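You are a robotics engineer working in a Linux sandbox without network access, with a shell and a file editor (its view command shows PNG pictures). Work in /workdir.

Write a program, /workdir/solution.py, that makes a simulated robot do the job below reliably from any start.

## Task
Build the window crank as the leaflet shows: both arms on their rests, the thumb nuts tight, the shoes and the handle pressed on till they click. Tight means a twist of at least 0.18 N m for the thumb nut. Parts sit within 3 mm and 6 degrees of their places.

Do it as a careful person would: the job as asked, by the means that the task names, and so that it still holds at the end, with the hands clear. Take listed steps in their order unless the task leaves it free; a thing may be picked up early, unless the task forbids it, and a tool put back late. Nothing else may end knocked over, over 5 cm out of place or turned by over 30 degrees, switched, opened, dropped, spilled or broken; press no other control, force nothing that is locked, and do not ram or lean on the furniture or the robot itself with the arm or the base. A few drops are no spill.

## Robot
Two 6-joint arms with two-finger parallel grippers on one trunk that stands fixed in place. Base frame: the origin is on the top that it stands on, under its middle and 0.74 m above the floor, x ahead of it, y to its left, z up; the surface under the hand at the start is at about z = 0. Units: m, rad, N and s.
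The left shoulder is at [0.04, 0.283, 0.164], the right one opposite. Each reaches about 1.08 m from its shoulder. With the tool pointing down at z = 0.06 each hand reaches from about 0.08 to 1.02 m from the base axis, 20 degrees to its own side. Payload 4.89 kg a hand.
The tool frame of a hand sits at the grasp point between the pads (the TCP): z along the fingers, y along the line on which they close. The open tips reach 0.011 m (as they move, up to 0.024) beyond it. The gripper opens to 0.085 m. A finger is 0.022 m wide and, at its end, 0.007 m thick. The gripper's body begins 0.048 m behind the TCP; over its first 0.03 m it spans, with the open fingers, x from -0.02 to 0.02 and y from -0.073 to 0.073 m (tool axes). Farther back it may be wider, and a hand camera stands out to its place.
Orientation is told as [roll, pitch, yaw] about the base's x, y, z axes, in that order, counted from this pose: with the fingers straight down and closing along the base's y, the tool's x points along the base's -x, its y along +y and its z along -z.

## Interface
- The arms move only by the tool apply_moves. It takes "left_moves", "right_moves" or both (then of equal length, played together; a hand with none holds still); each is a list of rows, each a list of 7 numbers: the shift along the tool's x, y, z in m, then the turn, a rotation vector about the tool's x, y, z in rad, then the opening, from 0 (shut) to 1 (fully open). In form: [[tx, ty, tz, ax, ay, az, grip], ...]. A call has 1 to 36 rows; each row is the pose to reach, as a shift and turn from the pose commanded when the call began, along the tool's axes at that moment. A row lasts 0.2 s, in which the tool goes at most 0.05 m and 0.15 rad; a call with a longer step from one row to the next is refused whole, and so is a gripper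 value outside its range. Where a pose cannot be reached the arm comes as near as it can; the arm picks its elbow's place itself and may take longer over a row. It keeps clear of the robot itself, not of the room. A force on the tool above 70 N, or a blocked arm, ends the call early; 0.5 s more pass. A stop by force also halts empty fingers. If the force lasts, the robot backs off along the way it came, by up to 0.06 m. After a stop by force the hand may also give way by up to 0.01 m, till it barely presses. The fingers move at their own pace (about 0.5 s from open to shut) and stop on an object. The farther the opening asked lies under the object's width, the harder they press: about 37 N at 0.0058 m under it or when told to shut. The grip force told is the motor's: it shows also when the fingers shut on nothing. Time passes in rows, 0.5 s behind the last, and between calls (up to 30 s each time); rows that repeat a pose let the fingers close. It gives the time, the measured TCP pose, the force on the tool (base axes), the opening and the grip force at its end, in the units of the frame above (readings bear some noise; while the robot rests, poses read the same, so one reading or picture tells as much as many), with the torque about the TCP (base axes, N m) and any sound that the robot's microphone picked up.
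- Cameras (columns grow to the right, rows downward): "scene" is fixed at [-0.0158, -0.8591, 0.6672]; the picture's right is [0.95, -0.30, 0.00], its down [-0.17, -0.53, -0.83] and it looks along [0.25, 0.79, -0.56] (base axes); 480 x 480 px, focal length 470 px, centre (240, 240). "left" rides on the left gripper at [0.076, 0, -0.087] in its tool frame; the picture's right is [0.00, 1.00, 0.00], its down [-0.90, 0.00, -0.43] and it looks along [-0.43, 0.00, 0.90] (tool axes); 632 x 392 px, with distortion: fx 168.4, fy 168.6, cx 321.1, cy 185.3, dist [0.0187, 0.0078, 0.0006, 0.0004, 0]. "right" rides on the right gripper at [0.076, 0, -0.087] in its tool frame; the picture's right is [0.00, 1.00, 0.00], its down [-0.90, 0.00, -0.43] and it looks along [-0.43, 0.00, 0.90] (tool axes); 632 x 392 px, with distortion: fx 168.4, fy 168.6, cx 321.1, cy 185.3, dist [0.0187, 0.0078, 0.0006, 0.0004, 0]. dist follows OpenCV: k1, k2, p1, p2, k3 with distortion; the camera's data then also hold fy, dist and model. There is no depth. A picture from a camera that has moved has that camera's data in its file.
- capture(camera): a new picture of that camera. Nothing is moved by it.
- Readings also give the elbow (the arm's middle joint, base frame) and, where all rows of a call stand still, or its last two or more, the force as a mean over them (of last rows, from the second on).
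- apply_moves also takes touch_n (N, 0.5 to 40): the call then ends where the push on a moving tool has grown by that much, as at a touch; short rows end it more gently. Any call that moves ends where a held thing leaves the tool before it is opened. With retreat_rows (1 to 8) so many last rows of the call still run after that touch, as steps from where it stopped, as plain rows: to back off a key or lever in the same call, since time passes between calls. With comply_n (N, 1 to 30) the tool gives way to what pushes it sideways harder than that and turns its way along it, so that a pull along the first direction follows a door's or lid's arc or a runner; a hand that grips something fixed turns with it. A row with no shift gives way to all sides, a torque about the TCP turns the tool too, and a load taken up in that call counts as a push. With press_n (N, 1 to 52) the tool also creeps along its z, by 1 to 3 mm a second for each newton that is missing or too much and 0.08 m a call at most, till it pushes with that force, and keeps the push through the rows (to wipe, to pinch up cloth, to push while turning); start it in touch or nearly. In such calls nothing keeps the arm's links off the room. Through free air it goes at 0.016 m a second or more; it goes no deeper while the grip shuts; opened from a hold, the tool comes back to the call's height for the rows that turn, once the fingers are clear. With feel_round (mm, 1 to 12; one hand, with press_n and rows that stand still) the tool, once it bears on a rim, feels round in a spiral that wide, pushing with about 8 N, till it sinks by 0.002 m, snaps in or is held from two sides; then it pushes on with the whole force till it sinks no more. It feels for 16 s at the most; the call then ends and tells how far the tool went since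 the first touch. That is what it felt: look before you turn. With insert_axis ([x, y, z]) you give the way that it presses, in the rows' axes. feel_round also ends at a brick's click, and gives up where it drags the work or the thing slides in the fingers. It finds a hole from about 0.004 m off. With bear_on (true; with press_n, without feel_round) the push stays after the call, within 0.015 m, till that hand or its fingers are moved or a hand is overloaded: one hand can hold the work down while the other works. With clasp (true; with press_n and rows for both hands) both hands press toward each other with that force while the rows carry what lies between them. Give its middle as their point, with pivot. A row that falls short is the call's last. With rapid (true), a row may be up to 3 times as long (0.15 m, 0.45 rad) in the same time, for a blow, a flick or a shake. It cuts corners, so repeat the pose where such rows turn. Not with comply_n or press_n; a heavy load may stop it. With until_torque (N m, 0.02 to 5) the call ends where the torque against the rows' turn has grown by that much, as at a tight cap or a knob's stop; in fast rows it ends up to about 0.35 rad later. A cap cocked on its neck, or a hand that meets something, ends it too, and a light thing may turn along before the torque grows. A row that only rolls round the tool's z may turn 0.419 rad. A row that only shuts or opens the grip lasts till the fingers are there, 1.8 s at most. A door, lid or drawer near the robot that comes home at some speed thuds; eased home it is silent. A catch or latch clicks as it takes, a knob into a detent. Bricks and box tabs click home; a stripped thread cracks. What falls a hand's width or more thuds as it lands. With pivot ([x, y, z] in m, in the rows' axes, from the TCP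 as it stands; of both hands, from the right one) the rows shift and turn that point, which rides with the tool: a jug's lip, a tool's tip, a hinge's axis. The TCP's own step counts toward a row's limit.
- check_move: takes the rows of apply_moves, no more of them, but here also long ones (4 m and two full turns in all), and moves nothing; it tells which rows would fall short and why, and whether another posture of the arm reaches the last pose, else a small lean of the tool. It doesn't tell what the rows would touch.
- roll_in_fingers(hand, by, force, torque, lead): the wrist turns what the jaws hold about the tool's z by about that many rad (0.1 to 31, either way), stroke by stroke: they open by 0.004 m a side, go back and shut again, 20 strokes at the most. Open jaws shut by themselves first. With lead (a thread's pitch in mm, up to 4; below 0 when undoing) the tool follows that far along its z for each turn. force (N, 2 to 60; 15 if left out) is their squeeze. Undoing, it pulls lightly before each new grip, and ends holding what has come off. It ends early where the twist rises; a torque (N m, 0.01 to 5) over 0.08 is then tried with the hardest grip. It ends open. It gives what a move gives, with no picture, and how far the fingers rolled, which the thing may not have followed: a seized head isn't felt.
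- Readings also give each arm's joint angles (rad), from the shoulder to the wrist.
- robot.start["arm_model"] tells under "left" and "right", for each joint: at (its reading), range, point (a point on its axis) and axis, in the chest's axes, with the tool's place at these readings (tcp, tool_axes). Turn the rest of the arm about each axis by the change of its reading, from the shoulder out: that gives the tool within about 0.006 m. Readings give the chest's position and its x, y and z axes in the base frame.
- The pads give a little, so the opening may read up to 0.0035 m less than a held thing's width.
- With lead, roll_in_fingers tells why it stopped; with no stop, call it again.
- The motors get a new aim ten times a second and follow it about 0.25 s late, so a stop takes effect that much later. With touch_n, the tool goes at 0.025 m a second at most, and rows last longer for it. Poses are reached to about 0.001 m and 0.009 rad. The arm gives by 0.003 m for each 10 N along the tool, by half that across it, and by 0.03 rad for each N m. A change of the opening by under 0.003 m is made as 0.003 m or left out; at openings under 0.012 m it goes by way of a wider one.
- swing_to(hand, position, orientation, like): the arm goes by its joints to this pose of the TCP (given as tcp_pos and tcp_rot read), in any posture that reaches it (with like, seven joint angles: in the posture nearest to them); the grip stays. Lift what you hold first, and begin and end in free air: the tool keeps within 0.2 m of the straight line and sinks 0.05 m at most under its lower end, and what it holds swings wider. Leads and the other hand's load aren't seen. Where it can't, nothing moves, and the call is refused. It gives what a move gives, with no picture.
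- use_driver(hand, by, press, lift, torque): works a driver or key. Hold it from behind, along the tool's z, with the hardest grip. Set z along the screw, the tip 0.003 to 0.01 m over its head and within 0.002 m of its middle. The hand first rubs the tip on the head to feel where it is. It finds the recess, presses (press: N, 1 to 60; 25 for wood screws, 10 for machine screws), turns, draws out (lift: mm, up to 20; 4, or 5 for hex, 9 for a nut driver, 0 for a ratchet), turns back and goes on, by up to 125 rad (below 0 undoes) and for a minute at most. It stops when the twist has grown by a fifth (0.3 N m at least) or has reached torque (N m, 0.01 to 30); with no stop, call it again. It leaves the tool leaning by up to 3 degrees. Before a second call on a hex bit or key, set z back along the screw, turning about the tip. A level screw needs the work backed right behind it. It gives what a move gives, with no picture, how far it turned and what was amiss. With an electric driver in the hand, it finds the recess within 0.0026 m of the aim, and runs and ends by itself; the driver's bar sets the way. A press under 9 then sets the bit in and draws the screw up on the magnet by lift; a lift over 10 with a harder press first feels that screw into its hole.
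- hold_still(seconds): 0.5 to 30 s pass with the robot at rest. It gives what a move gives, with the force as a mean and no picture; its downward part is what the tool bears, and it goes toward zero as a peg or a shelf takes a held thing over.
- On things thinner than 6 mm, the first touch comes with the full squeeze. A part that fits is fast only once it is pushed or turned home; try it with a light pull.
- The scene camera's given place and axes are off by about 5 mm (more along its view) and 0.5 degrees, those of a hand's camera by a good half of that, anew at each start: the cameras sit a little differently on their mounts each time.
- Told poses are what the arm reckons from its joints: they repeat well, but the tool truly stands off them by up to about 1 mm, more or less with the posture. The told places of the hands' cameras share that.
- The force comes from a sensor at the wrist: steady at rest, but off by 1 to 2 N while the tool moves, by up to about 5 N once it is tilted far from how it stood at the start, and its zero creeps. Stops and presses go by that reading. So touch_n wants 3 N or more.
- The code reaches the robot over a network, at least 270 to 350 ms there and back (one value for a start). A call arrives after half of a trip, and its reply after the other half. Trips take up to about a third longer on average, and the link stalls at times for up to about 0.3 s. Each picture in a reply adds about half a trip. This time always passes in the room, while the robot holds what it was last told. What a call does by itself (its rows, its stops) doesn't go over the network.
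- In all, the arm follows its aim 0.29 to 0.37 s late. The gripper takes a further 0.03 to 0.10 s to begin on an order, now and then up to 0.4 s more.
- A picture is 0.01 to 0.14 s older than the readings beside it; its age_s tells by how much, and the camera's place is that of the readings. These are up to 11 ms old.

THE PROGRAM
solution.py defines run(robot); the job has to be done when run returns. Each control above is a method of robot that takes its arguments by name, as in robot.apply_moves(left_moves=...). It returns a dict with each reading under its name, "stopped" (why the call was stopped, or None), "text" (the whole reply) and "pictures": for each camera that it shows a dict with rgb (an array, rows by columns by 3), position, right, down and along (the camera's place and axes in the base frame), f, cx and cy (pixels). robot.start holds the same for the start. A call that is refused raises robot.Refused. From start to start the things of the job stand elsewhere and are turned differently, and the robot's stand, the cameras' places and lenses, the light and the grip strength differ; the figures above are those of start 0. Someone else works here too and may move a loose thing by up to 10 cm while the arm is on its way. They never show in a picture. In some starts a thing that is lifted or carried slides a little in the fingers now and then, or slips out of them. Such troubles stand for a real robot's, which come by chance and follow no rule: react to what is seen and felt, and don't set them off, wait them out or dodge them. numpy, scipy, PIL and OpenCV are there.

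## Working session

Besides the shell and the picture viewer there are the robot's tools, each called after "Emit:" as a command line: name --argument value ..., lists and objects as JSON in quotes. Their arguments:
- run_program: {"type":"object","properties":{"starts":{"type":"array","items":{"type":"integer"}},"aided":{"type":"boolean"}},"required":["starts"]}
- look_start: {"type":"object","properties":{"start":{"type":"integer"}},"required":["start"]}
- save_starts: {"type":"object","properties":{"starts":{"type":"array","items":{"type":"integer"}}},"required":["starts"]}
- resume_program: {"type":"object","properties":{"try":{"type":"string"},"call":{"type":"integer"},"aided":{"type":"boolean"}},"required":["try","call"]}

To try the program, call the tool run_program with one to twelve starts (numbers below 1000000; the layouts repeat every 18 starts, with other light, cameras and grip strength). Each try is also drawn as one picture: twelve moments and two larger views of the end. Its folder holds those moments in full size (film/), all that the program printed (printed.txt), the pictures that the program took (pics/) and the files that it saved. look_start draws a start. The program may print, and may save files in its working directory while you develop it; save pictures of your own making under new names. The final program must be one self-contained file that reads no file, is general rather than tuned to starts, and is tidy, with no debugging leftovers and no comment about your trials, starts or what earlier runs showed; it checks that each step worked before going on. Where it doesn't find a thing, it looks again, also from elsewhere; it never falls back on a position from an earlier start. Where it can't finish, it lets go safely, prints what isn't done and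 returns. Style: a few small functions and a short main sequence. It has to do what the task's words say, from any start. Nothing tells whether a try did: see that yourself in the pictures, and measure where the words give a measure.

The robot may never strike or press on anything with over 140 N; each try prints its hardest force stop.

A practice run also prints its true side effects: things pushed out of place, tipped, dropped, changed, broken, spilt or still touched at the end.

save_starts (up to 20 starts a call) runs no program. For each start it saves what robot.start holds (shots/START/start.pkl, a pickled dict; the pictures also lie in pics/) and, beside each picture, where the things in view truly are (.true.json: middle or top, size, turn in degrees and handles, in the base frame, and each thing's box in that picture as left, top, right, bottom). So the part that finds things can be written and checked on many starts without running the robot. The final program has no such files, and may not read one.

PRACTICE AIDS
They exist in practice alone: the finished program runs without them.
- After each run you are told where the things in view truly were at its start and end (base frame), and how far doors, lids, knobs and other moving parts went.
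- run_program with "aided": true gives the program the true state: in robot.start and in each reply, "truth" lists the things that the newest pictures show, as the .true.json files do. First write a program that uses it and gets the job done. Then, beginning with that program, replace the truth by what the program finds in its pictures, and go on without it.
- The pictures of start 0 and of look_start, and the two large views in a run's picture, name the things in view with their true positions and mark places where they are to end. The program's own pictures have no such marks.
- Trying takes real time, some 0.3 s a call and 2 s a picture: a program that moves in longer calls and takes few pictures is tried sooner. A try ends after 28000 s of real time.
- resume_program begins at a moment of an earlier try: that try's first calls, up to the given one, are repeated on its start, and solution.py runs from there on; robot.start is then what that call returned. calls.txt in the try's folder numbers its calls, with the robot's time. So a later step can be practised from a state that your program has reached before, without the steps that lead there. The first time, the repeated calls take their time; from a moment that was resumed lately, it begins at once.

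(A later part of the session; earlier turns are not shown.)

```bash
cd /workdir && cat src/75_scout.py src/80_handling.py
```

```text
# ---------------------------------------------------------------- getting to know the bench

LIKENESS = {"base": 0.3, "leaflet": 0.3, "board": 0.3, "cover": 0.55, "arm": 0.55, "worm": 0.5, "handle": 0.65,
            "nut": 0.4, "bushing": 0.45, "shoe": 0.42}


def survey(cell):
    """Pictures of the whole bench from above the leaflet's height."""
    views, x = [], cell.dice.uniform(0.33, 0.38)
    for hand in cell.hands:
        hand.glide(shift(0, 0, max(0.0, 0.36 - hand.pose[2, 3])) @ hand.aim)
    for hand, side in zip(cell.hands, (1, -1)):
        for y in (0.1, 0.38, 0.66):
            with contextlib.suppress(NoWay):
                cell.travel(hand, upright([x, side * y, 0.33]) @ turn(12 * DEG * Y))
                views.append(cell.look(hand))
        cell.park(hand)
    return views


def best_sighting(cell, kind, views, radius, centre=None, but=()):
    """The best likeness of the kind in the views, near the given centre or else below each camera, with its pose."""
    found = [sighting(kind, view, cell.besides(*but), view.eye if centre is None else centre, radius, cell.clutter_gaps > 0.01)
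             for view in views]
    return max(found, key=lambda pair: pair[0])


def fit_lengthwise(shape, T, views, span):
    """The best fit from starts that are slid by up to span mm along a long thing, whose edges say little about that."""
    poses = [fit(shape, T @ shift(slide * MM, 0, 0), views, (6, 8, 0.1, 0.1, 0.1, 3), (4, 3, 2)) for slide in range(-span, span + 1, 8)]
    return max(poses, key=lambda T: evidence(shape, T, views))


def find_fixture(cell, kind, views, radius, centre=None):
    score, T = best_sighting(cell, kind, views, radius, centre)
    if score < LIKENESS[kind]:
        raise Trouble(f"the {kind} was not found")
    return Thing(kind, fit_lengthwise(SHAPES[kind], T, [view.among(cell.things) for view in views], 72))


def map_clutter(cell, views):
    """Marks as clutter each wide patch that no view shows as bare table and no known thing accounts for."""
    bare = np.zeros(GROUND.shape[:2], bool)
    for view in views:
        maps, seen = top_view(view, GROUND, ())
        bare |= seen & (maps["table"] > 0.5)
    points = GROUND[~bare]
    bare[~bare] = np.min([thing.shape.clearance(thing.pose, points) for thing in cell.things], axis=0) < 0.02
    clutter = cv2.morphologyEx((~bare).astype(np.uint8), cv2.MORPH_OPEN, cv2.getStructuringElement(cv2.MORPH_ELLIPSE, (31, 31)))
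    cell.clutter_top, cell.clutter_gaps = 0.145, PITCH * cv2.distanceTransform(1 - clutter, cv2.DIST_L2, 5)


def calibrate(cell, hand):
    """Corrects the hand's camera from four views of the base, and notes where this hand sees the base."""
    base, views = cell.base, []
    for reach in (0.2, 0.17, 0.17, 0.17):
        views.append(cell.look_at(carry(base.pose, 0.1 * Z), reach - 0.02, [hand], views).among(cell.besides(base)))
    T = fit_lengthwise(base.shape, base.pose, views, 24)
    T = fit(base.shape, T, views, (5, 5, 0.5, 0.1, 0.1, 2), (6, 4, 3, 2, 1.5, 1.5), calibrate=True)
    if support(base.shape, T, views).mean() < 0.3:
        raise Trouble("the base does not look as it should")
    if hand is cell.hands[0]:
        cell.move_base(T)
    hand.skew = inv(base.pose) @ T


def shows_label(view, T):
    """Whether the view shows the base, taken at about this pose, paler at the label's place than above and below it."""
    T = fit(SHAPES["base"], T, [view], (4, 4, 2, 0.1, 0.1, 1), (5, 3, 2, 1.5))
    points = carry(T, MM * np.array([(x, -45.3, z) for z in range(9, 60, 3) for x in range(55, 150, 4)]))
    redness = np.median(sample(hues(view.picture["rgb"])[1], view.project(points.reshape(17, -1, 3))), axis=1)
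    return view.sees(points).mean() > 0.6 and (np.minimum(redness[:-10], redness[10:]) - redness[5:-5]).max() > 0.07


def face_crank_side(cell):
    """Turns the base's frame so that the side with the label is at -y."""
    sides = sorted((cell.base.pose, cell.base.pose @ turn(np.pi * Z)), key=lambda T: -T[0, 1])
    for (reach, slant), T in itertools.product(((0.22, 0), (0.15, 0.6), (0.15, -0.6)), sides):
        with contextlib.suppress(NoWay):
            view = cell.look_at(carry(T, [0.1, -0.045, 0.033]), reach, facing=T[:3, :3] @ [slant, 1, -0.9])
            if shows_label(view.among(cell.besides(cell.base)), T):
                return cell.move_base(T)
    raise Trouble("the crank side's label was not found")


def notice(cell, views, radius=0.22):
    """Adds the parts that are still missing from the stock and show in the views."""
    for kind, count in STOCK.items():
        while len(cell.all(kind)) < count:
            score, T = best_sighting(cell, kind, views, radius)
            if score < LIKENESS[kind]:
                break
            cell.things.append(Thing(kind, T))


def take_stock(cell, board):
    """Looks over a parts board and around it, and tells from the parts on it where its rails or cradles are."""
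    views = [cell.look_at(carry(board.pose, [0, y, 0.01]), 0.27, facing=0.1 * X - Z) for y in (-0.07, 0.07)]
    board.pose = fit(board.shape, board.pose, [view.among(cell.things) for view in views], (4, 4, 0.1, 0.1, 0.1, 2))
    notice(cell, views)
    for kind, name in (("worm", "worm board"), ("arm", "gear board")):
        for x, y, _ in (carry(inv(board.pose), part.middle) for part in cell.all(kind)):
            if abs(x) < 0.09 and abs(y) < 0.145:
                board.shape, board.pose = SHAPES[name], board.pose @ turn(np.pi * (y < 0) * Z)


def get_to_know(cell):
    views = survey(cell)
    cell.things, cell.clutter_gaps = cell.all("foot"), np.ones(GROUND.shape[:2])
    cell.base = find_fixture(cell, "base", views, 0.36)
    cell.things.append(cell.base)
    for kind, offset, radius in (("leaflet", 0.2 * X, 0.35), ("board", 0.31 * Y, 0.18), ("board", -0.31 * Y, 0.18)):
        cell.things.append(find_fixture(cell, kind, views, radius, cell.base.pose[:3, 3] + offset))
    cell.wall = cell.all("leaflet")[0].pose[0, 3] + 0.16
    map_clutter(cell, views)
    face_crank_side(cell)
    for hand in cell.hands:
        calibrate(cell, hand)
    for board in cell.all("board"):
        take_stock(cell, board)
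    for kind, count in STOCK.items():
        near = np.mean([part.middle for part in cell.all(kind)] or [cell.base.middle], axis=0)
        search(cell, near, lambda: len(cell.all(kind)) == count, tries=4)


def find_base_again(cell):
    """Looks whether the base has been pushed, and follows it."""
    base, views = cell.base, []
    for _ in range(3):
        views.append(cell.look_at(base.middle, 0.25, [views[0].hand] if views else None, views))
        skew, built = views[0].hand.skew, [thing for thing in cell.things if thing.seat is not None]
        sighted = best_sighting(cell, "base", views, 0.15, base.middle, [base, *built])[1]
        starts = [base.pose @ skew, *(sighted @ turn(a * Z) for a in (0, np.pi) if sighted is not None)]
        for T in (T for T in starts if T[:3, 0] @ base.pose[:3, 0] > 0):
            cell.move_base(T @ inv(skew))
            T = fit_lengthwise(base.shape, T, [view.among(cell.besides(base)) for view in views], 24)
            T = fit(base.shape, T, views, (2, 2, 0.3, 0.05, 0.05, 1), (2, 1.5))
            if support(base.shape, T, views).mean() > 0.35:
                return cell.move_base(T @ inv(skew))
        cell.move_base(starts[0] @ inv(skew))
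    raise Trouble("the base was not found again")


def loose(cell, kind):
    return [part for part in cell.all(kind) if part.seat is None]


def search(cell, around, found, tries=99):
    """Looks for missing parts until found() holds, first around the given point, then all over the job's place."""
    spots = [np.array([x, cell.base.pose[1, 3] + y, 0]) for x in (0.16, 0.42) for y in (-0.45, -0.22, 0, 0.22, 0.45)]
    spots = [around * [1, 1, 0], *sorted(spots, key=lambda spot: np.linalg.norm(spot - around))]
    for facing, spot in itertools.islice(itertools.product((-Z, -0.5 * X - Z), spots), tries):
        if not found():
            with contextlib.suppress(NoWay):
                notice(cell, [cell.look_at(spot, 0.28, facing=facing)])
    return found()


def inspect(cell, part):
    """Measures a loose part from close by, following it if it has been moved. Returns whether it was there."""
    kind, views, sighted = part.kind, [], []
    for _ in range(6):
        hands = [views[0].hand] if views else None
        try:
            view = cell.look_at(part.middle, 0.125 + min(part.shape.size, 0.07), hands, views)
        except NoWay:
            break
        for radius in (0.03, 0.15):
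            score, T = best_sighting(cell, kind, [view], radius, part.middle, [part])
            if score > LIKENESS[kind]:
                break
        else:
            break
        if np.linalg.norm(carry(T, middle_of(kind)) - part.middle) > 0.03:
            part.pose, views, sighted = T, [], []
            continue
        views.append(view)
        sighted.append(T)
        if len(views) > 1:
            part.pose = measure(kind, [view.among(cell.besides(part)) for view in views], sighted)
            if len(views) > 2 or abs(part.pose[2, 2]) > np.cos(1 * DEG):
                return True
    cell.things.remove(part)
    return False


def locate(cell, kind, near):
    """The loose part of the kind that lies nearest to the point, freshly measured."""
    for _ in range(5):
        if not search(cell, near, lambda: loose(cell, kind)):
            raise Trouble(f"no loose {kind} was found")
        part = min(loose(cell, kind), key=lambda part: np.linalg.norm(part.middle - near))
        if inspect(cell, part):
            return part
        near = part.middle
    raise Trouble(f"no {kind} could be made out from close by")


# ---------------------------------------------------------------- taking and putting down

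Grip = collections.namedtuple("Grip", "cost tool width lie")  # tool: in the part's frame; lie: the part in its goal's
Plan = collections.namedtuple("Plan", "hand grip goal")
PLAY = 9 * MM  # how much wider than a part the fingers open
SPINS = range(0, 360, 15)
# For each kind, in mm: its width between the pads, the ends of the line along which they touch it, and the turns
# about its z axis at which they can.
HOLDS = {"worm": (9.4, (0, -38, 0), (0, -64, 0), (90, 270)),
         "arm": (16.2, (36, 0, 3.6), (66, 0, 3.6), (0, 180)),
         "cover": (58.3, (-54, 0, 14), (54, 0, 14), (0, 180)),
         "handle": (6.1, (13, -18.25, 0), (35, -18.25, 0), (0, 180)),
         "bushing": (21.5, (0, 0, -6), (0, 0, 6), SPINS),
         "shoe": (17.8, (0, 0, -7), (0, 0, 6.5), SPINS),
         "nut": (25.6, (0, 0, -5), (0, 0, 5), SPINS)}
OTHER_HOLDS = {"handle": [(18.7, (0, 0, 0), (0, -13, 0), (90, 270)), (18.9, (53, -28, 0), (53, -43, 0), (90, 270))],
               "worm": [(15.6, (0, -24, 0), (0, 24, 0), (90, 270))]}  # good only for moving a part aside
# What it costs to let a part go at a tilt: it falls upright from a small one, and a round one also rests on its side.
TILT_COSTS = collections.defaultdict(lambda: ((0, 15, 30, 45, 180), (0, 0.5, 1.5, 11, 11)), {
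    "bushing": ((0, 35, 55, 90, 125, 145, 180), (0, 1.2, 11, 8, 11, 1.2, 0)),
    "handle": ((0, 15, 30, 150, 165, 180), (0, 0.5, 9, 9, 0.5, 0)),
    "shoe": ((0, 30, 50, 90, 105, 180), (0, 1.2, 11, 8, 16, 16)),
    "nut": ((0, 15, 35, 90, 105, 180), (0, 1.2, 11, 8, 16, 16))})


@functools.cache
def grips(kind, hold, leans, slides):
    """Ways to grip the kind from above, leaning and off its middle by so much (degrees, mm), at several depths.
    Those cost less that have more of the line of touch well on the pads, and the part's origin on the camera's side."""
    width, a, b, spins = hold
    line, found = np.linspace(a, b, 41) * MM, []
    for lean, slide, depth in itertools.product(leans, slides, (7, 5, 3.5, 2, 0, -2)):
        place = turn(lean * DEG * Y) @ DOWN @ shift(slide * MM, 0, depth * MM - tip_reach(width * MM))
        for spin in spins:
            tool = shift(line[20]) @ turn(spin * DEG * Z) @ place
            if kind not in ROUND or spin == 0:
                x, _, z = carry(inv(tool), line).T
                inside = np.minimum(0.011 - np.abs(x), tip_reach(width * MM) - z) / MM
                touch = np.clip(inside / 3, 0, 1).mean() * np.linalg.norm(line[-1] - line[0]) / MM
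                room = SHAPES[kind].clearance(inv(tool), finger_points(width * MM + PLAY)).min() / MM
            if inside.max() > 1.8 and touch > 1.8 and room > 3:
                cost = 6 / touch - depth / 20 + abs(slide) / (10 if kind in ROUND else 25) + abs(lean) / 150
                found.append(Grip(cost + 1.5 * (kind not in ROUND and inv(tool)[0, 3] < -0.01), tool, width * MM, np.eye(4)))
    return found


def building_grips(kind):
    leans = {"nut": (0,), "shoe": (0, -15, 15), "handle": (0, 180, -15, 15, -165, 165)}.get(kind, (0, -15, 15, -30, 30))
    slides = {"nut": (0,), "cover": (0, -12, 12, -24, 24), "arm": (0, -3, 3), "handle": (0,)}.get(kind, (0, -4, 4))
    return grips(kind, HOLDS[kind], leans, slides)


@functools.cache
def turning_grips(kind):
    """The grips with which a part may be moved to a free place, each with the best way to lay it down there."""
    leans = tuple(range(-180, 180, 15) if kind in (*ROUND, "handle") else range(-60, 61, 15))
    slides = (0, -4, 4, -7, 7, -9, 9) if kind in (*ROUND, "handle") else tuple(range(-48, 49, 8))
    puts = [turn(lean * DEG * Y) @ DOWN for lean in range(-60, 61, 15)]
    found = []
    for grip in (grip for hold in [HOLDS[kind], *OTHER_HOLDS.get(kind, ())] for grip in grips(kind, hold, leans, slides)):
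        tilts = np.arccos(np.clip([put[2, :3] @ grip.tool[2, :3] for put in puts], -1, 1)) / DEG
        costs = np.interp(tilts, *TILT_COSTS[kind]) + (np.arange(-60, 61, 15) / 35) ** 2
        lie = puts[costs.argmin()] @ inv(grip.tool)
        low = lowest(SHAPES[kind], lie)
        drop = max(0.5 * MM, 2 * MM + low - carry(lie @ grip.tool, finger_points(grip.width))[:, 2].min())
        lie = shift(-carry(lie, middle_of(kind)) * [1, 1, 0] + (drop - low) * Z) @ lie
        found.append(grip._replace(cost=grip.cost + costs.min() + drop / (10 * MM), lie=lie))
    return found


def fits(cell, hand, part, T, width, back):
    """Whether the hand can come to T along its fingers from this far back, close them there and rise."""
    gaps = (width, min(width + PLAY, FULL))
    return cell.reaches(hand, [T, T @ shift(0, 0, -back), T], 1.2 * MM, gaps=gaps, but=[part])


def plan(cell, part, grips, goals):
    """The best hand and grip with which the part can be taken where it lies and brought to one of the goals, each of
    which is a cost and a pose."""
    options, misses = [], 0
    for grip in grips:
        T = part.pose @ grip.tool
        if abs(T[2, 1]) < 0.42 and T[2, 2] < -0.45 and carry(T, finger_points(grip.width))[:, 2].min() > MM:
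            cost = grip.cost + 3 * abs(T[2, 1]) + 0.3 * cell.dice.random()
            options += [(cost + hand.strain(T), hand, grip) for hand in cell.hands]
    for cost, hand, grip in sorted(options, key=lambda option: option[0]):
        if cost < np.inf and misses < 40 and fits(cell, hand, part, part.pose @ grip.tool, grip.width, 0.035):
            put = grip.lie @ grip.tool
            costs = [extra + hand.strain(goal @ put) for extra, goal in goals]
            for k in np.argsort(costs)[:min(150, np.isfinite(costs).sum())]:
                if fits(cell, hand, part, goals[k][1] @ put, grip.width, 0.025):
                    return Plan(hand, grip, goals[k][1] @ grip.lie)
            misses += 1
    return None


def refit(cell, thing, view, leeway, start=None, axes=np.eye(3), reaches=(4, 2.5, 1.5, 1.5)):
    """The thing's pose as the view shows it, and how well the view bears that out."""
    views = [view.among(cell.besides(thing))]
    T = fit(thing.shape, thing.pose if start is None else start, views, leeway, reaches, axes)
    found = support(thing.shape, T, views)
    return T, found.sum() / max(len(found), 10)


def check_hold(cell, hand, view):
    """Notes how the load lies in the fingers now: it may have slid along the pads, and tipped between them."""
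    part, views, tip = hand.load, [view.among(cell.besides(hand.load))], hand.pose @ shift(0, 0, 0.02)
    small = part.kind in ROUND
    slides = [(0.8 * a, 0.6 * a) for a in range(-6, 7, 2)] if small else itertools.product((0, -3, 3, -6, 6), (0, -3, 3))
    starts = [tip @ shift(x * MM, 0, z * MM) @ turn(pitch * DEG * Y) @ inv(tip) @ part.pose
              for (x, z), pitch in itertools.product(slides, [0] if small else (0, -4, 4, -8, 8, -13, 13))]

    def merit(T):
        moved = difference(inv(tip) @ T @ inv(part.pose) @ tip, np.eye(4))
        return evidence(part.shape, T, views) - np.linalg.norm(moved[:3]) / MM - 0.3 * np.linalg.norm(moved[3:]) / DEG

    leeway = (0.25, 0.3, 0.25, 0.2, 1, 0.2) if small else (1, 0.5, 1, 0.5, 1.5, 0.5)
    for reaches, kept in (((3,), 8), ((2.5, 1.5, 1.5), 1)):
        starts = sorted((fit(part.shape, T, views, leeway, reaches, tip[:3, :3]) for T in starts), key=merit)[-kept:]
    hand.carry_as(starts[0])


def back_out(hand, way=0.03):
    hand.glide(hand.aim @ shift(0, 0, -way), 0.015)


def pick(cell, part, hand, grip):
    hand.set_gap(grip.width + PLAY)
    cell.travel(hand, part.pose @ grip.tool @ shift(0, 0, -0.035), [shift(z * Z) @ part.pose @ grip.tool for z in (0, 0.03, 0.06)])
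    part.pose, sureness = refit(cell, part, cell.look(hand), (2.5, 2.5, 0.4, 0.1, 0.1, 2))
    if sureness < 0.15:
        raise Trouble(f"the {part.kind} is no longer where it was")
    T = part.pose @ grip.tool
    hand.glide(T @ shift(0, 0, -0.02))
    hand.glide(T, 3 * MM, touch_n=5)
    if distance(hand.pose, T) < 2.5 * MM:
        hand.set_gap(0)
    if hand.gap or not -4.5 * MM < hand.opening - grip.width < 2 * MM:
        hand.set_gap(max(hand.opening, grip.width) + PLAY)
        back_out(hand)
        raise Trouble(f"the fingers did not close on the {part.kind}")
    hand.load, hand.source, part.width = part, part.pose, grip.width
    hand.carry_as(refit(cell, part, cell.look(hand), (2, 1.5, 0.1, 0.4, 0.4, 1.5), axes=hand.pose[:3, :3])[0])
    cell.drive(hand, straight(hand.aim, shift(0.03 * Z) @ hand.aim, 0.01))


def free_spots(cell, part):
    """Places of bare table that both arms reach with ease, as goals for a plan: the nearer and roomier the better."""
    goals, radius = [], np.linalg.norm(part.shape.skin - middle_of(part.kind), axis=1).max()
    for x, y in itertools.product(np.arange(0.16, 0.5, 0.03), np.arange(-0.57, 0.58, 0.03) + cell.base.pose[1, 3]):
        things = [thing for thing in cell.besides(part) if thing.kind != "foot"]
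        room = min(cell.clutter_gaps[ground_index(np.array([x, y]))],
                   *(thing.shape.clearance(thing.pose, np.array([[x, y, 0.008]]))[0] for thing in things)) - radius
        if room > 0.015 and all(np.linalg.norm([x, y, 0] - foot.pose[:3, 3]) > 0.29 for foot in cell.all("foot")):
            goals.append((3 * np.linalg.norm([x, y, 0] - part.middle) + 40 * max(0, 0.05 - room) + 12 * max(0, 0.22 - x), x, y))
    return [(cost, shift(x, y, 0) @ turn(yaw * DEG * Z)) for cost, x, y in sorted(goals)[:40] for yaw in range(0, 360, 30)]


def put_down(cell, hand, goal):
    T = goal @ inv(hand.hold)
    cell.travel(hand, shift(0.025 * Z) @ T, [T])
    hand.glide(T, 2.5 * MM, touch_n=5)
    hand.let_go()
    back_out(hand)


def put_back(cell, hand):
    """Takes the load off the work, and lays it down where it came from or else on a free place."""
    part = hand.load
    if distance(part.pose, hand.source) > 0.01:
        way = -cell.base.pose[:3, 1] if part.kind == "handle" else Z
        cell.drive(hand, straight(hand.aim, shift(0.045 * way) @ hand.aim, 0.01))
        check_hold(cell, hand, cell.look(hand))
    lie = shift(*-carry(hand.source, middle_of(part.kind))[:2], 2 * MM - lowest(part.shape, hand.source)) @ hand.source
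    for goal in [shift(MM * Z) @ hand.source, *(spot @ lie for _, spot in free_spots(cell, part))]:
        if fits(cell, hand, part, goal @ inv(hand.hold), part.width, 0.025):
            return put_down(cell, hand, goal)
    raise NoWay(f"there is no place to lay the {part.kind} down")


def stands_ready(cell, part):
    """Whether a part lies flat and right side up, so that it can be built in as it is gripped."""
    skin = carry(shift(MM * Z) @ part.pose, part.shape.skin)
    leans_on_board = any(board.shape.clearance(board.pose, skin).min() < 0.6 * MM for board in cell.all("board"))
    up = abs(part.pose[2, 2]) if part.kind == "handle" else part.pose[2, 2]
    return up > np.cos(1 * DEG) and not (leans_on_board and part.kind in ROUND)


def take(cell, part, grips, goals):
    """Picks the part up by the best plan for which there is a way. Returns that plan, if there is one."""
    for _ in range(10):
        way = plan(cell, part, grips, goals)
        with contextlib.suppress(NoWay):
            if way:
                pick(cell, part, way.hand, way.grip)
            return way
    return None


def fetch(cell, kind, goals):
    """Picks up a part of the kind so that it can go to one of the goals, after standing it up or moving it to a free
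    place if need be. For a part that is out of reach otherwise, the arms may come nearer to the robot itself."""
    near = goals[0][1][:3, 3]
    for _ in range(6):
        part = locate(cell, kind, near)
        if kind == "bushing" and part.pose[2, 2] < 0:
            part.pose = part.pose @ turn(np.pi * X)
        way = stands_ready(cell, part) and take(cell, part, building_grips(kind), goals)
        if way:
            return way
        way = take(cell, part, turning_grips(kind), free_spots(cell, part))
        if way:
            put_down(cell, way.hand, way.goal)
        elif cell.berth > 0.02:
            cell.berth -= 0.012
        else:
            raise Trouble(f"the {kind} lies where no hand can take it")
        near = part.middle
    raise Trouble(f"the {kind} could not be stood up")
```

```bash
cd /workdir && cat src/90_job.py dev/trace.py dev/ck.py dev/show.py
```

```text
# ---------------------------------------------------------------- building

STUDS = (-31.5 * MM, 31.5 * MM)
PIN = shift(0.1265, 0, 0.0113)  # a shoe's seat on its arm


def check_base(cell, view):
    skew = view.hand.skew
    T, sureness = refit(cell, cell.base, view, (1.5, 1.5, 0.3, 0.03, 0.03, 0.3), cell.base.pose @ skew)
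    if sureness < 0.2:
        raise Trouble("the base is no longer where it was")
    cell.move_base(T @ inv(skew))


def check_seat(cell, part, view, leeway):
    """Notes how a built-in part really sits. Returns how well the view bears that out."""
    base = cell.base.pose @ view.hand.skew
    T, sureness = refit(cell, part, view, leeway, base @ part.seat, axes=base[:3, :3])
    part.seat = inv(base) @ T
    cell.move_base(cell.base.pose)
    return sureness


def way_in(cell, kind):
    """The direction in which a part goes on."""
    return cell.base.pose[:3, 1] if kind == "handle" else -Z


def tool_for(cell, hand, seat, back=0.0):
    """The tool pose that holds the load so far short of its seat."""
    return shift(-back * way_in(cell, hand.load.kind)) @ cell.base.pose @ hand.skew @ seat @ inv(hand.hold)


def short_of(cell, hand, seat):
    """How far the load still is from its seat."""
    return (tool_for(cell, hand, seat) - hand.pose)[:3, 3] @ way_in(cell, hand.load.kind)


def bring(cell, kind, seats, hover, drop=0.0):
    """Fetches a part, holds it so far short of one of its seats, and looks at it and the base from there."""
    hand, _, goal = fetch(cell, kind, [(0, cell.base.pose @ shift(drop * Z) @ seat) for seat in seats])
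    seat = shift(-drop * Z) @ inv(cell.base.pose) @ goal
    cell.travel(hand, tool_for(cell, hand, seat, hover), [tool_for(cell, hand, seat, drop)])
    view = cell.look(hand)
    check_base(cell, view)
    check_hold(cell, hand, view)
    hand.heard = ""
    if kind != "handle":
        cell.placing = hand.load, seat
    return hand, seat, view


def enter(cell, hand, seat, entry, depth=0.008, early=0.006):
    """Starts the load on its stud, pin or shaft, and feels for the hole if it meets something early.
    Returns how far the load is from its seat then."""
    hand.settle(tool_for(cell, hand, seat, entry + 0.005))
    touched = hand.glide(tool_for(cell, hand, seat, entry - depth), 1 * MM, touch_n=5)
    if touched and short_of(cell, hand, seat) > entry - early:
        hand.press(8, way_in(cell, hand.load.kind), feel_round=4)
    print(f"   entered {short_of(cell, hand, seat) / MM:.1f}")
    return short_of(cell, hand, seat)


def leave(cell, hand, seat):
    """Lets the load go on its seat, and makes sure that it is there."""
    part = hand.load
    hand.let_go()
    part.seat, part.clicked, cell.placing = seat, "snap" in hand.heard, (part, seat)
    cell.move_base(cell.base.pose)
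    back_out(hand, 0.045)
    confirm(cell, part, hand)


def sits(cell, part, views):
    """Whether the views show a built-in part on its seat. The handle may hang at any angle, a nut stand higher."""
    base, views = cell.base.pose @ views[0].hand.skew, [view.among(cell.besides(part)) for view in views]
    plays = {"handle": [turn(a * DEG * Y) for a in range(-40, 41, 8)], "nut": [shift(0, 0, z * MM) for z in (0, 4, 8)]}
    seats = [base @ part.seat @ play for play in plays.get(part.kind, [np.eye(4)])]
    leeway = (1.5, 1.5, 2, 1, 4 if part.kind == "handle" else 1, 1.5)
    T, seat = max(((fit(part.shape, seat, views, leeway, axes=base[:3, :3]), seat) for seat in seats),
                  key=lambda pair: evidence(part.shape, pair[0], views))
    off, found = difference(T, seat), support(part.shape, T, views)
    print(f"   sits {part.kind} {off[:3] @ base[:3, :3] / MM} {off[3:] @ base[:3, :3] / DEG} {found.sum() / max(len(found), 10):.2f}")
    upright = part.kind == "handle" or np.linalg.norm(off[3:]) < 4 * DEG
    if not (upright and found.sum() > 0.34 * max(len(found), 10) and np.linalg.norm(off[:3] / [3, 3, 4]) < MM):
        return False
    part.seat = inv(base) @ seat
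    return True


def confirm(cell, part, hand=None):
    """Raises Trouble unless the part is seen on its seat, from where the hand is or else from other sides."""
    views = []
    for _ in range(3):
        hands = [view.hand for view in views[:1]]
        views.append(cell.look(hand) if hand and not views else cell.look_at(part.middle, 0.15, hands, views))
        check_base(cell, views[-1])
        if sits(cell, part, views[-2:]):
            return cell.move_base(cell.base.pose)
    part.seat = None
    raise Trouble(f"the {part.kind} is not on its seat")


def came_home(cell):
    """Whether the part that left the fingers above its seat has ended on it after all."""
    part, seat = cell.placing
    cell.things = cell.besides(part)
    if len(cell.all(part.kind)) == STOCK[part.kind]:
        return False
    cell.things.append(part)
    if np.linalg.norm((carry(cell.base.pose @ seat, middle_of(part.kind)) - part.middle)[:2]) < 0.04:
        part.pose, part.seat = cell.base.pose @ seat, seat
        try:
            confirm(cell, part)
        except Trouble:
            part.seat = None
    return part.seat is not None


def hand_over(cell, point, gap):
    """Brings the nearest hand, with its fingers down and this far apart, above the point. Returns it and its pose there."""
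    poses = [(hand, upright(point, yaw * DEG)) for hand in cell.hands for yaw in SPINS]
    for hand, T in sorted(poses, key=lambda pair: np.linalg.norm(difference(pair[1], pair[0].pose) * [9, 9, 9, 1, 1, 1])):
        if cell.reaches(hand, [T], MM, gaps=[gap]):
            hand.set_gap(gap)
            cell.travel(hand, shift(0.02 * Z) @ T, [T])
            return hand, shift((cell.base.pose @ hand.skew - cell.base.pose)[:3, 3]) @ T
    raise NoWay(f"no hand can reach {np.round(point, 3)}")


def spun(seat):
    return [seat @ turn(spin * DEG * Z) for spin in SPINS]


def set_in(cell, kind, seats, entry, drop=0.0):
    hand, seat, _ = bring(cell, kind, seats, max(entry + 0.012, 0.05), drop)
    enter(cell, hand, seat, entry)
    hand.glide(shift((drop - 0.003 - short_of(cell, hand, seat)) * Z) @ hand.aim, 2 * MM, touch_n=8)
    print(f"   short {short_of(cell, hand, seat) / MM:.1f}")
    if short_of(cell, hand, seat) > drop + 0.0035:
        raise Trouble(f"the {kind} does not go down to its seat")
    leave(cell, hand, seat)


def screw_nut(cell, x):
    hand, seat, _ = bring(cell, "nut", spun(shift(x, 0, 0.1115)), 0.021)
    if not 0.003 < enter(cell, hand, seat, 0.0126, 0.011, 0.002) < 0.0115:
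        raise Trouble("the nut does not sit on its stud's end")
    hand.screw()
    leave(cell, hand, seat)


def tighten(cell, x):
    """Takes the nut anew and makes sure that it is tight now that both are on."""
    hand, T = hand_over(cell, built(cell, "nut", x).middle + (tip_reach(0.0256) - 0.005) * Z, 0.038)
    hand.settle(shift(0.012 * Z) @ T)
    tight = not hand.glide(T, 3 * MM, touch_n=5) and hand.screw()
    hand.set_gap(0.038)
    back_out(hand)
    if not tight:
        raise Trouble("the nut does not come tight")


def push_home(hand, way, what):
    """Pushes harder and harder until there is a click."""
    start = hand.aim
    for depth in np.arange(1, 15, 1.5):
        if "snap" in hand.heard or -hand.force @ way > 35:
            break
        hand.follow([shift(depth * MM * way) @ start] * 3)
        print(f"   {(hand.pose - start)[:3, 3] @ way / MM:.1f}:{-hand.force @ way:.0f}:{hand.opening / MM:.1f}", end="")
    print()
    hand.glide(hand.pose)
    if "snap" not in hand.heard:
        raise Trouble(f"the {what} did not click")


def slide_on(cell, hand, seat, entry):
    if enter(cell, hand, seat, entry, entry - 0.002) > entry / 2:
        raise Trouble(f"the {hand.load.kind} does not go on")


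def built(cell, kind, x):
    """The part of the kind that is built in on this side of the base."""
    return next(part for part in cell.all(kind) if part.seat is not None and part.seat[0, 3] * x > 0)


def set_shoe(cell, x):
    arm = built(cell, "arm", x)
    hand, seat, view = bring(cell, "shoe", spun(arm.seat @ PIN), 0.025)
    check_seat(cell, arm, view, (0.4, 0.4, 0.3, 0.05, 0.05, 1.5))
    seat[:3, 3] = (arm.seat @ PIN)[:3, 3]
    slide_on(cell, hand, seat, 0.011)
    leave(cell, hand, shift(2 * MM * Z) @ seat)


def press_shoe(cell, x):
    """Presses the shoe down with the shut fingers' tips."""
    shoe = built(cell, "shoe", x)
    if shoe.clicked:
        return
    hand, T = hand_over(cell, shoe.middle + (0.008 + tip_reach(0)) * Z, 0.0)
    hand.heard = ""
    hand.glide(shift(0.003 * Z) @ T)
    hand.glide(shift(-0.006 * Z) @ T, 2 * MM, touch_n=5)
    push_home(hand, -Z, "shoe")
    shoe.clicked = True
    back_out(hand)


def fit_handle(cell):
    worm, hanging = cell.all("worm")[0], frame([0, -0.052, 0.08], X, -Z)
    hand, seat, view = bring(cell, "handle", [hanging @ turn(roll * DEG * Y) for roll in (-90, 90, -75, 75, -60, 60)], 0.024)
    check_seat(cell, worm, view, (0.7, 1, 0.3, 0.3, 0.1, 1))
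    axis = worm.seat @ shift(0, 0, -0.08)
    slide_on(cell, hand, axis @ seat, 0.014)
    push_home(hand, way_in(cell, "handle"), "handle")
    leave(cell, hand, axis @ hanging)


def set_worm(cell):
    set_in(cell, "worm", [shift(0, 0, 0.08)], 0.016)


def set_bushing(cell, x):
    set_in(cell, "bushing", spun(shift(x, 0, 0.0715)), 0.0472, drop=0.018)


def set_arm(cell, x):
    """Its tip goes on the rest with a little more room to the lip."""
    set_in(cell, "arm", [shift(x, 0, 0.0777) @ turn((0.4 if x > 0 else 179.6) * DEG * Z)], 0.035)


def set_cover(cell):
    set_in(cell, "cover", [shift(0, 0, 0.082) @ turn(a * Z) for a in (0, np.pi)], 0.0307)


def at_both_ends(*steps):
    return [(name, functools.partial(step, x=x)) for x in STUDS for name, step in steps]


STEPS = [("looking over the bench", get_to_know),
         ("worm", set_worm),
         *at_both_ends(("bushing", set_bushing)),
         *at_both_ends(("arm", set_arm)),
         ("cover", set_cover),
         *at_both_ends(("thumb nut on", screw_nut)),
         *at_both_ends(("thumb nut tight", tighten)),
         *at_both_ends(("shoe on", set_shoe), ("shoe clicked", press_shoe)),
         ("handle", fit_handle)]


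def free_hands(cell):
    """Backs both hands away from the work, and lays down what they still hold."""
    for hand in cell.hands:
        if hand.load:
            put_back(cell, hand)
        elif hand.pose[2, 3] < 0.15:
            hand.let_go()
            back_out(hand, 0.04)


def attempt(cell, step, tries=7):
    cell.berth, cell.barred, cell.placing = BERTH, [], None
    for tried in range(tries):
        try:
            if tried:
                free_hands(cell)
            if tried and step is not get_to_know:
                find_base_again(cell)
            if not (cell.placing and came_home(cell)):
                step(cell)
            return
        except Trouble as trouble:
            print(f"Trouble: {trouble}")
    raise Trouble(f"it failed {tries} times")


def run(robot):
    cell = Cell(robot)
    for done, (_, step) in enumerate(STEPS):
        try:
            attempt(cell, step)
        except Trouble:
            print("Not done:", ", ".join(name for name, _ in STEPS[done:]))
            break
    with contextlib.suppress(Trouble):
        free_hands(cell)
        for hand in cell.hands:
            cell.park(hand)

# ================= dev tracing (not part of the final program)
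import pickle,time,traceback,os,glob
np.set_printoptions(suppress=True,linewidth=170,precision=1)
INJECT=None;ARMED=[False,0];RND=np.random.default_rng(int(time.time()));CALLS=[0];TRUTH=[None];LOG=[];VERB=int(os.environ.get('VERB',1))
OUT=open('trace.txt','w');_print=print
def print(*a,**k):
    _print(*a,**k,file=OUT,flush=True)
    if a and str(a[0]).startswith(('Trouble','cpu','Not','Done')): _print(*a,**k)
class Rec:
    def __init__(s,r): s.r=r;s.start=r.start;s.Refused=r.Refused
    def __getattr__(s,n):
        def f(**k):
            mv=[a for a in k if a.endswith('_moves')]
            if INJECT and n=='apply_moves' and ARMED[0] and len(k)==1 and len(k[mv[0]])>5:
                ARMED[0]=False;rows=k[mv[0]];j=int(RND.integers(0,min(len(rows)-1,INJECT[1])))
                rows=rows[:j]+[r[:6]+[min(1,ARMED[1]/FULL+.15)] for r in rows[j:j+4]]
                s.r.apply_moves(**{mv[0]:rows});d=s.r.apply_moves(**{mv[0]:[[0]*7]*3});CALLS[0]+=2;print(f"  #{CALLS[0]} INJECTED drop at row {j}")
                return dict(d,stopped='the held thing left the tool')
            d=getattr(s.r,n)(**k);CALLS[0]+=1
            if n=='capture': TRUTH[0]=d.get('truth')
            side=k.get('hand') or k.get('camera') or ('left' if 'left_moves' in k else 'right')
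            opts={a:b for a,b in k.items() if not a.endswith('_moves') and a not in('insert_axis','hand','by','force','torque','lead')}
            if n=='check_move':
                if 'fall short' in d['text']: print(f"  #{CALLS[0]} check",re.sub(r'(, \d+)+','',d['text'])[:150])
            elif n!='capture' and (d['stopped'] or n[:4]=='roll' or (opts and list(opts)!=['touch_n']) or d.get('heard') or 'short' in d['text'] or 'near as' in d['text'] ):
                extra=[l.split('; the commanded')[0].replace('the force on the tool changed by as much as was asked','touch') for l in d['text'].split('\n') if not l.startswith(('left_','right_','clock','chest','truth','stops so far')) and 'joints allow' not in l]
                print(f"  #{CALLS[0]} check",d['text'][:400]) if n=='check_move' else print(f"  #{CALLS[0]} {n[:5]} {side[0]} {opts} p{np.array(d[side+'_tcp_pos'])*1e3} f{np.array(d[side+'_force'])} o{d[side+'_opening']*1e3:.1f}",' | '.join(extra)[:420])
            return d
        return f
def pose_text(T): return f"{T[:3,3]*1e3} tilt{angle_between(T[:3,2],Z)/DEG:.0f}"
def wrap(name,after):
    f=globals()[name]
    def g(*a,**k):
        t=time.process_time();r=f(*a,**k);after(r,time.process_time()-t,*a,**k);return r
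    globals()[name]=g
def off(kind,T,R=np.eye(3)):
    tr=TRUTH[0]
    if not tr: return ''
    while isinstance(tr,dict): tr=tr.get('things') or list(tr.values())[0]
    sk=SHAPES[kind].skin;m=carry(T,(sk.min(0)+sk.max(0))/2);c=[t for t in tr if kind in t['name'] and 'board' not in t['name']]
    if not c: return ''
    t=min(c,key=lambda t:np.linalg.norm(t['centre']-m));return f" ERR{(m-t['centre'])@R*1e3} t{t.get('tilt')}/{angle_between(T[:3,2],Z)/DEG:.0f}"
_ch=check_hold
def check_hold(cell,hand,view):
    tip=hand.pose@shift(0,0,.02);T0=hand.load.pose;t=time.process_time();_ch(cell,hand,view);T=hand.load.pose;d=difference(inv(tip)@T@inv(T0)@tip,np.eye(4));sh=hand.load.shape
    print(f"  #{CALLS[0]} HOLD {hand.load.kind} x{hand.hold[0,3]*1e3:.0f} d{d[:3]*1e3} r{d[3:]/DEG} ev{evidence(sh,T0,[view]):.0f}>{evidence(sh,T,[view]):.0f}{off(hand.load.kind,T,tip[:3,:3])} {time.process_time()-t:.0f}s");LOG[-1]['fits'].append((hand.load.kind,T));LOG[-1]['still']=T0
def _refit(r,t,cell,thing,view,leeway,start=None,**k):
    d=difference(r[0],thing.pose if start is None else start)
    if 'axes' in k: d=np.r_[d[:3]@k['axes'],d[3:]@k['axes']]
    print(f"  #{CALLS[0]} refit {thing.kind}{' held' if 'axes' in k else ''} d{d[:3]*1e3} r{d[3:]/DEG} s{r[1]:.2f}{off(thing.kind,r[0],k.get('axes',np.eye(3)))}");LOG[-1]['fits'].append((thing.kind,r[0]))
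wrap('refit',_refit)
def _inspect(r,t,cell,part):
    print(f" #{CALLS[0]} inspect {part.kind} {r} {pose_text(part.pose)} {t:.0f}s{off(part.kind,part.pose)}")
    for e in LOG[-2:]: e['fits'].append((part.kind,part.pose))
wrap('inspect',_inspect)
wrap('plan',lambda r,t,cell,part,g,goals:print(f"  plan {part.kind} {t:.0f}s",r and f"{r.hand.side} cost{r.grip.cost:.1f} lean{angle_between((part.pose@r.grip.tool)[:3,2],-Z)/DEG:.0f}/{angle_between((r.goal@r.grip.tool)[:3,2],-Z)/DEG:.0f} goal{pose_text(r.goal)}"))
wrap('pick',lambda r,t,cell,part,hand,grip:print(f"  #{CALLS[0]} picked o{hand.opening*1e3:.1f}"))
def _arm(r,t,cell,part,hand,grip):
    ARMED[:]=bool(INJECT) and RND.random()<INJECT[0]*.4**DROPS.get(STEP[0],0),hand.opening
    if ARMED[0]: DROPS[STEP[0]]=DROPS.get(STEP[0],0)+1
DROPS={};STEP=[0];wrap('pick',_arm)
wrap('calibrate',lambda r,t,cell,hand:print(f" cal {hand.side} skew{difference(hand.skew,np.eye(4))[:3]*1e3} base{cell.base.pose[:3,3]*1e3} yaw{rotvec(cell.base.pose)[2]/DEG:.1f}"))
wrap('notice',lambda r,t,cell,*a,**k:print(f" #{CALLS[0]} notice {t:.0f}s",*[f"{p.kind[:3]}{(p.middle[:2]*1e3).round().astype(int)}" for p in cell.things if p.kind in STOCK and p.seat is None]))
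_look=Cell.look
def look(self,hand):
    v=_look(self,hand);pic=dict(v.picture);pic['rgb']=None
    LOG.append(dict(call=CALLS[0],pic=pic,side=hand.side,opening=hand.opening,mount=hand.mount,hue=hand.table_hue,balls=v.balls.astype(np.float32),pose=hand.pose,things=[(t.kind,t.pose) for t in self.things],fits=[],truth=TRUTH[0]))
    return v
Cell.look=look
def checkpoint(cell,k):
    pickle.dump(dict(k=k,calls=CALLS[0],things=[(t.kind,[n for n,s in SHAPES.items() if s is t.shape][0],t.pose,t.seat) for t in cell.things],gaps=cell.clutter_gaps.astype(np.float16),
        hands=[dict(mount=h.mount,table_hue=h.table_hue,skew=h.skew,gap=h.gap,aim=h.aim,arm=vars(h.arm)) for h in cell.hands]),open(f'ck{k}.pkl','wb'))
    print(f"== step {k} at call {CALLS[0]}")
def restore(robot,path):
    c=pickle.load(open(path,'rb'));CALLS[0]=c['calls']
    if 'arm_model' not in robot.start:
        s=pickle.load(open('/workdir/shots/0/start.pkl','rb'));robot.start=dict(robot.start,arm_model=s['arm_model'])
    cell=Cell(robot);cell.things=[]
    for kind,sh,pose,seat in c['things']:
        t=Thing(kind,pose);t.shape=SHAPES[sh];t.seat=seat;cell.things.append(t)
    cell.base=cell.all('base')[0];cell.wall=cell.all('leaflet')[0].pose[0,3]+.16;cell.clutter_top,cell.clutter_gaps=.145,c['gaps'].astype(float)
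    for h,d in zip(cell.hands,c['hands']): vars(h.arm).update(d.pop('arm'));vars(h).update(d)
    return cell,c['k']
def judge(cell):
    tr=[]
    for h in cell.hands: cell.park(h)
    for f in (-Z+.6*cell.base.pose[:3,1],):
        cell.look_at(cell.base.middle+.04*Z,.24,facing=f);t=TRUTH[0]
        while isinstance(t,dict): t=t.get('things') or list(t.values())[0]
        tr+=t or []
    b=[t for t in tr if 'base' in t['name']]
    if not b: return
    B=shift(*b[0]['centre'][:2],0)@turn(b[0]['yaw']*DEG*Z);want=dict(worm=(0,-15,80),arm=(88.5,0,85),cover=(0,0,92),nut=(31.5,0,109),shoe=(158,0,89),handle=(0,-75,53));out=[]
    for t in tr:
        for k,w in want.items():
            if k in t['name'] and 'board' not in t['name']:
                p=carry(inv(B),t['centre'])*1e3;p[0]=abs(p[0]);e=np.linalg.norm(p-w);out.append(f"{k[:3]}{e:.0f}"+(f"/t{t['tilt']}" if k not in('worm','handle') and t['tilt']>2 else ''))
    _print('judge',*out)
def run(robot):
    robot=Rec(robot)
    try:
        if RESUME: cell,k0=restore(robot,RESUME)
        else: cell=Cell(robot);k0=0
        for k,(name,step) in enumerate(STEPS):
            STEP[0]=k
            if k>=k0 and k<STOP:
                if k: checkpoint(cell,k)
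                print(name);attempt(cell,step)
        checkpoint(cell,min(STOP,len(STEPS)))
        if 'experiment' in globals(): experiment(cell)
        elif TRUTH[0]: judge(cell)
    except Exception as e: print(traceback.format_exc()[-1500:]);_print('FAILED',STEP[0],repr(e),traceback.format_exc()[-500:]*(not isinstance(e,Trouble)))
    finally: pickle.dump(LOG,open('log.pkl','wb'));print('cpu',round(time.process_time()),'calls',CALLS[0]);OUT.close()
exec(open('/workdir/dev/show.py').read().split("if __name__")[0])
def world(run,k):
    p=glob.glob('/workdir/runs/'+run.replace('_','_start'))[0];c=pickle.load(open(f'{p}/ck{k}.pkl','rb'))
    cell=Cell(types.SimpleNamespace(start=pickle.load(open('/workdir/shots/0/start.pkl','rb'))));cell.things=[]
    for kind,sh,pose,seat in c['things']:
        t=Thing(kind,pose);t.shape=SHAPES[sh];t.seat=seat;cell.things.append(t)
    cell.base=cell.all('base')[0];cell.wall=cell.all('leaflet')[0].pose[0,3]+.16;cell.clutter_top,cell.clutter_gaps=.145,c['gaps'].astype(float)
    for h,d in zip(cell.hands,c['hands']): vars(h.arm).update(d.pop('arm'));vars(h).update(d)
    return cell
lean=lambda T:angle_between(T[:3,2],-Z)/DEG
def truth(e):
    t=e.get('truth')
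    while isinstance(t,dict): t=t.get('things') or list(t.values())[0]
    return t or []
# show.py RUN call[:zoomwidth] ... ; draws the fits of these pictures
exec(open('/workdir/dev/core.py').read())
np.set_printoptions(suppress=True,linewidth=170,precision=1)
def load(run):
    run=glob.glob(f'/workdir/runs/{run}*' if '_' not in run else '/workdir/runs/'+run.replace('_','_start'))[0];L={}
    fs=sorted([f for f in glob.glob(run+'/pics/*.png') if '/000_' not in f],key=lambda f:int(f.split('/')[-1].split('_')[0]))
    E=pickle.load(open(run+'/log.pkl','rb'))
    if len(fs)!=len(E): print('pictures',len(fs),'entries',len(E))
    for e,f in zip(E[::-1],fs[::-1]):
        e['file']=f;L[e['call']]=e
    return L
def view_of(e):
    f=e['file']
    pic=dict(e['pic'],rgb=cv2.imread(f)[...,::-1].copy())
    return View(pic,types.SimpleNamespace(mount=e['mount'],opening=e['opening'],table_hue=e['hue'],side=e['side']),e['balls'].astype(float))
def things_of(e): return [Thing(k,T) for k,T in e['things']]
if __name__=='__main__':
    L=load(sys.argv[1]);ims=[]
    for a in sys.argv[2:]:
        c,*o=a.split(':');e=L[int(c)];v=view_of(e);items=[(SHAPES[k],T) for k,T in e['fits']]
        if 'n' in o: items=[]
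        if 'all' in o: items=[(SHAPES[k],T) for k,T in e['things'] if k!='foot']
        w=[int(x) for x in o if x.isdigit()]
        if w:
            P=carry(e['fits'][-1][1],middle_of(e['fits'][-1][0])) if e['fits'] and 't' not in o else carry(v.tool,[0,0,.04])
            im=draw(v,items,P,w[0],w[0]*392/632,632/w[0]);im=cv2.resize(im,(632,392))
        else:
            P=carry(v.camera,[-.03,.06,1]);im=draw(v,items,P,632,392,1)
        cv2.putText(im,a,(4,14),0,.5,(255,255,0));ims.append(im)
    save('/tmp/a.png',grid(ims,2 if len(ims)<5 else 3))
```

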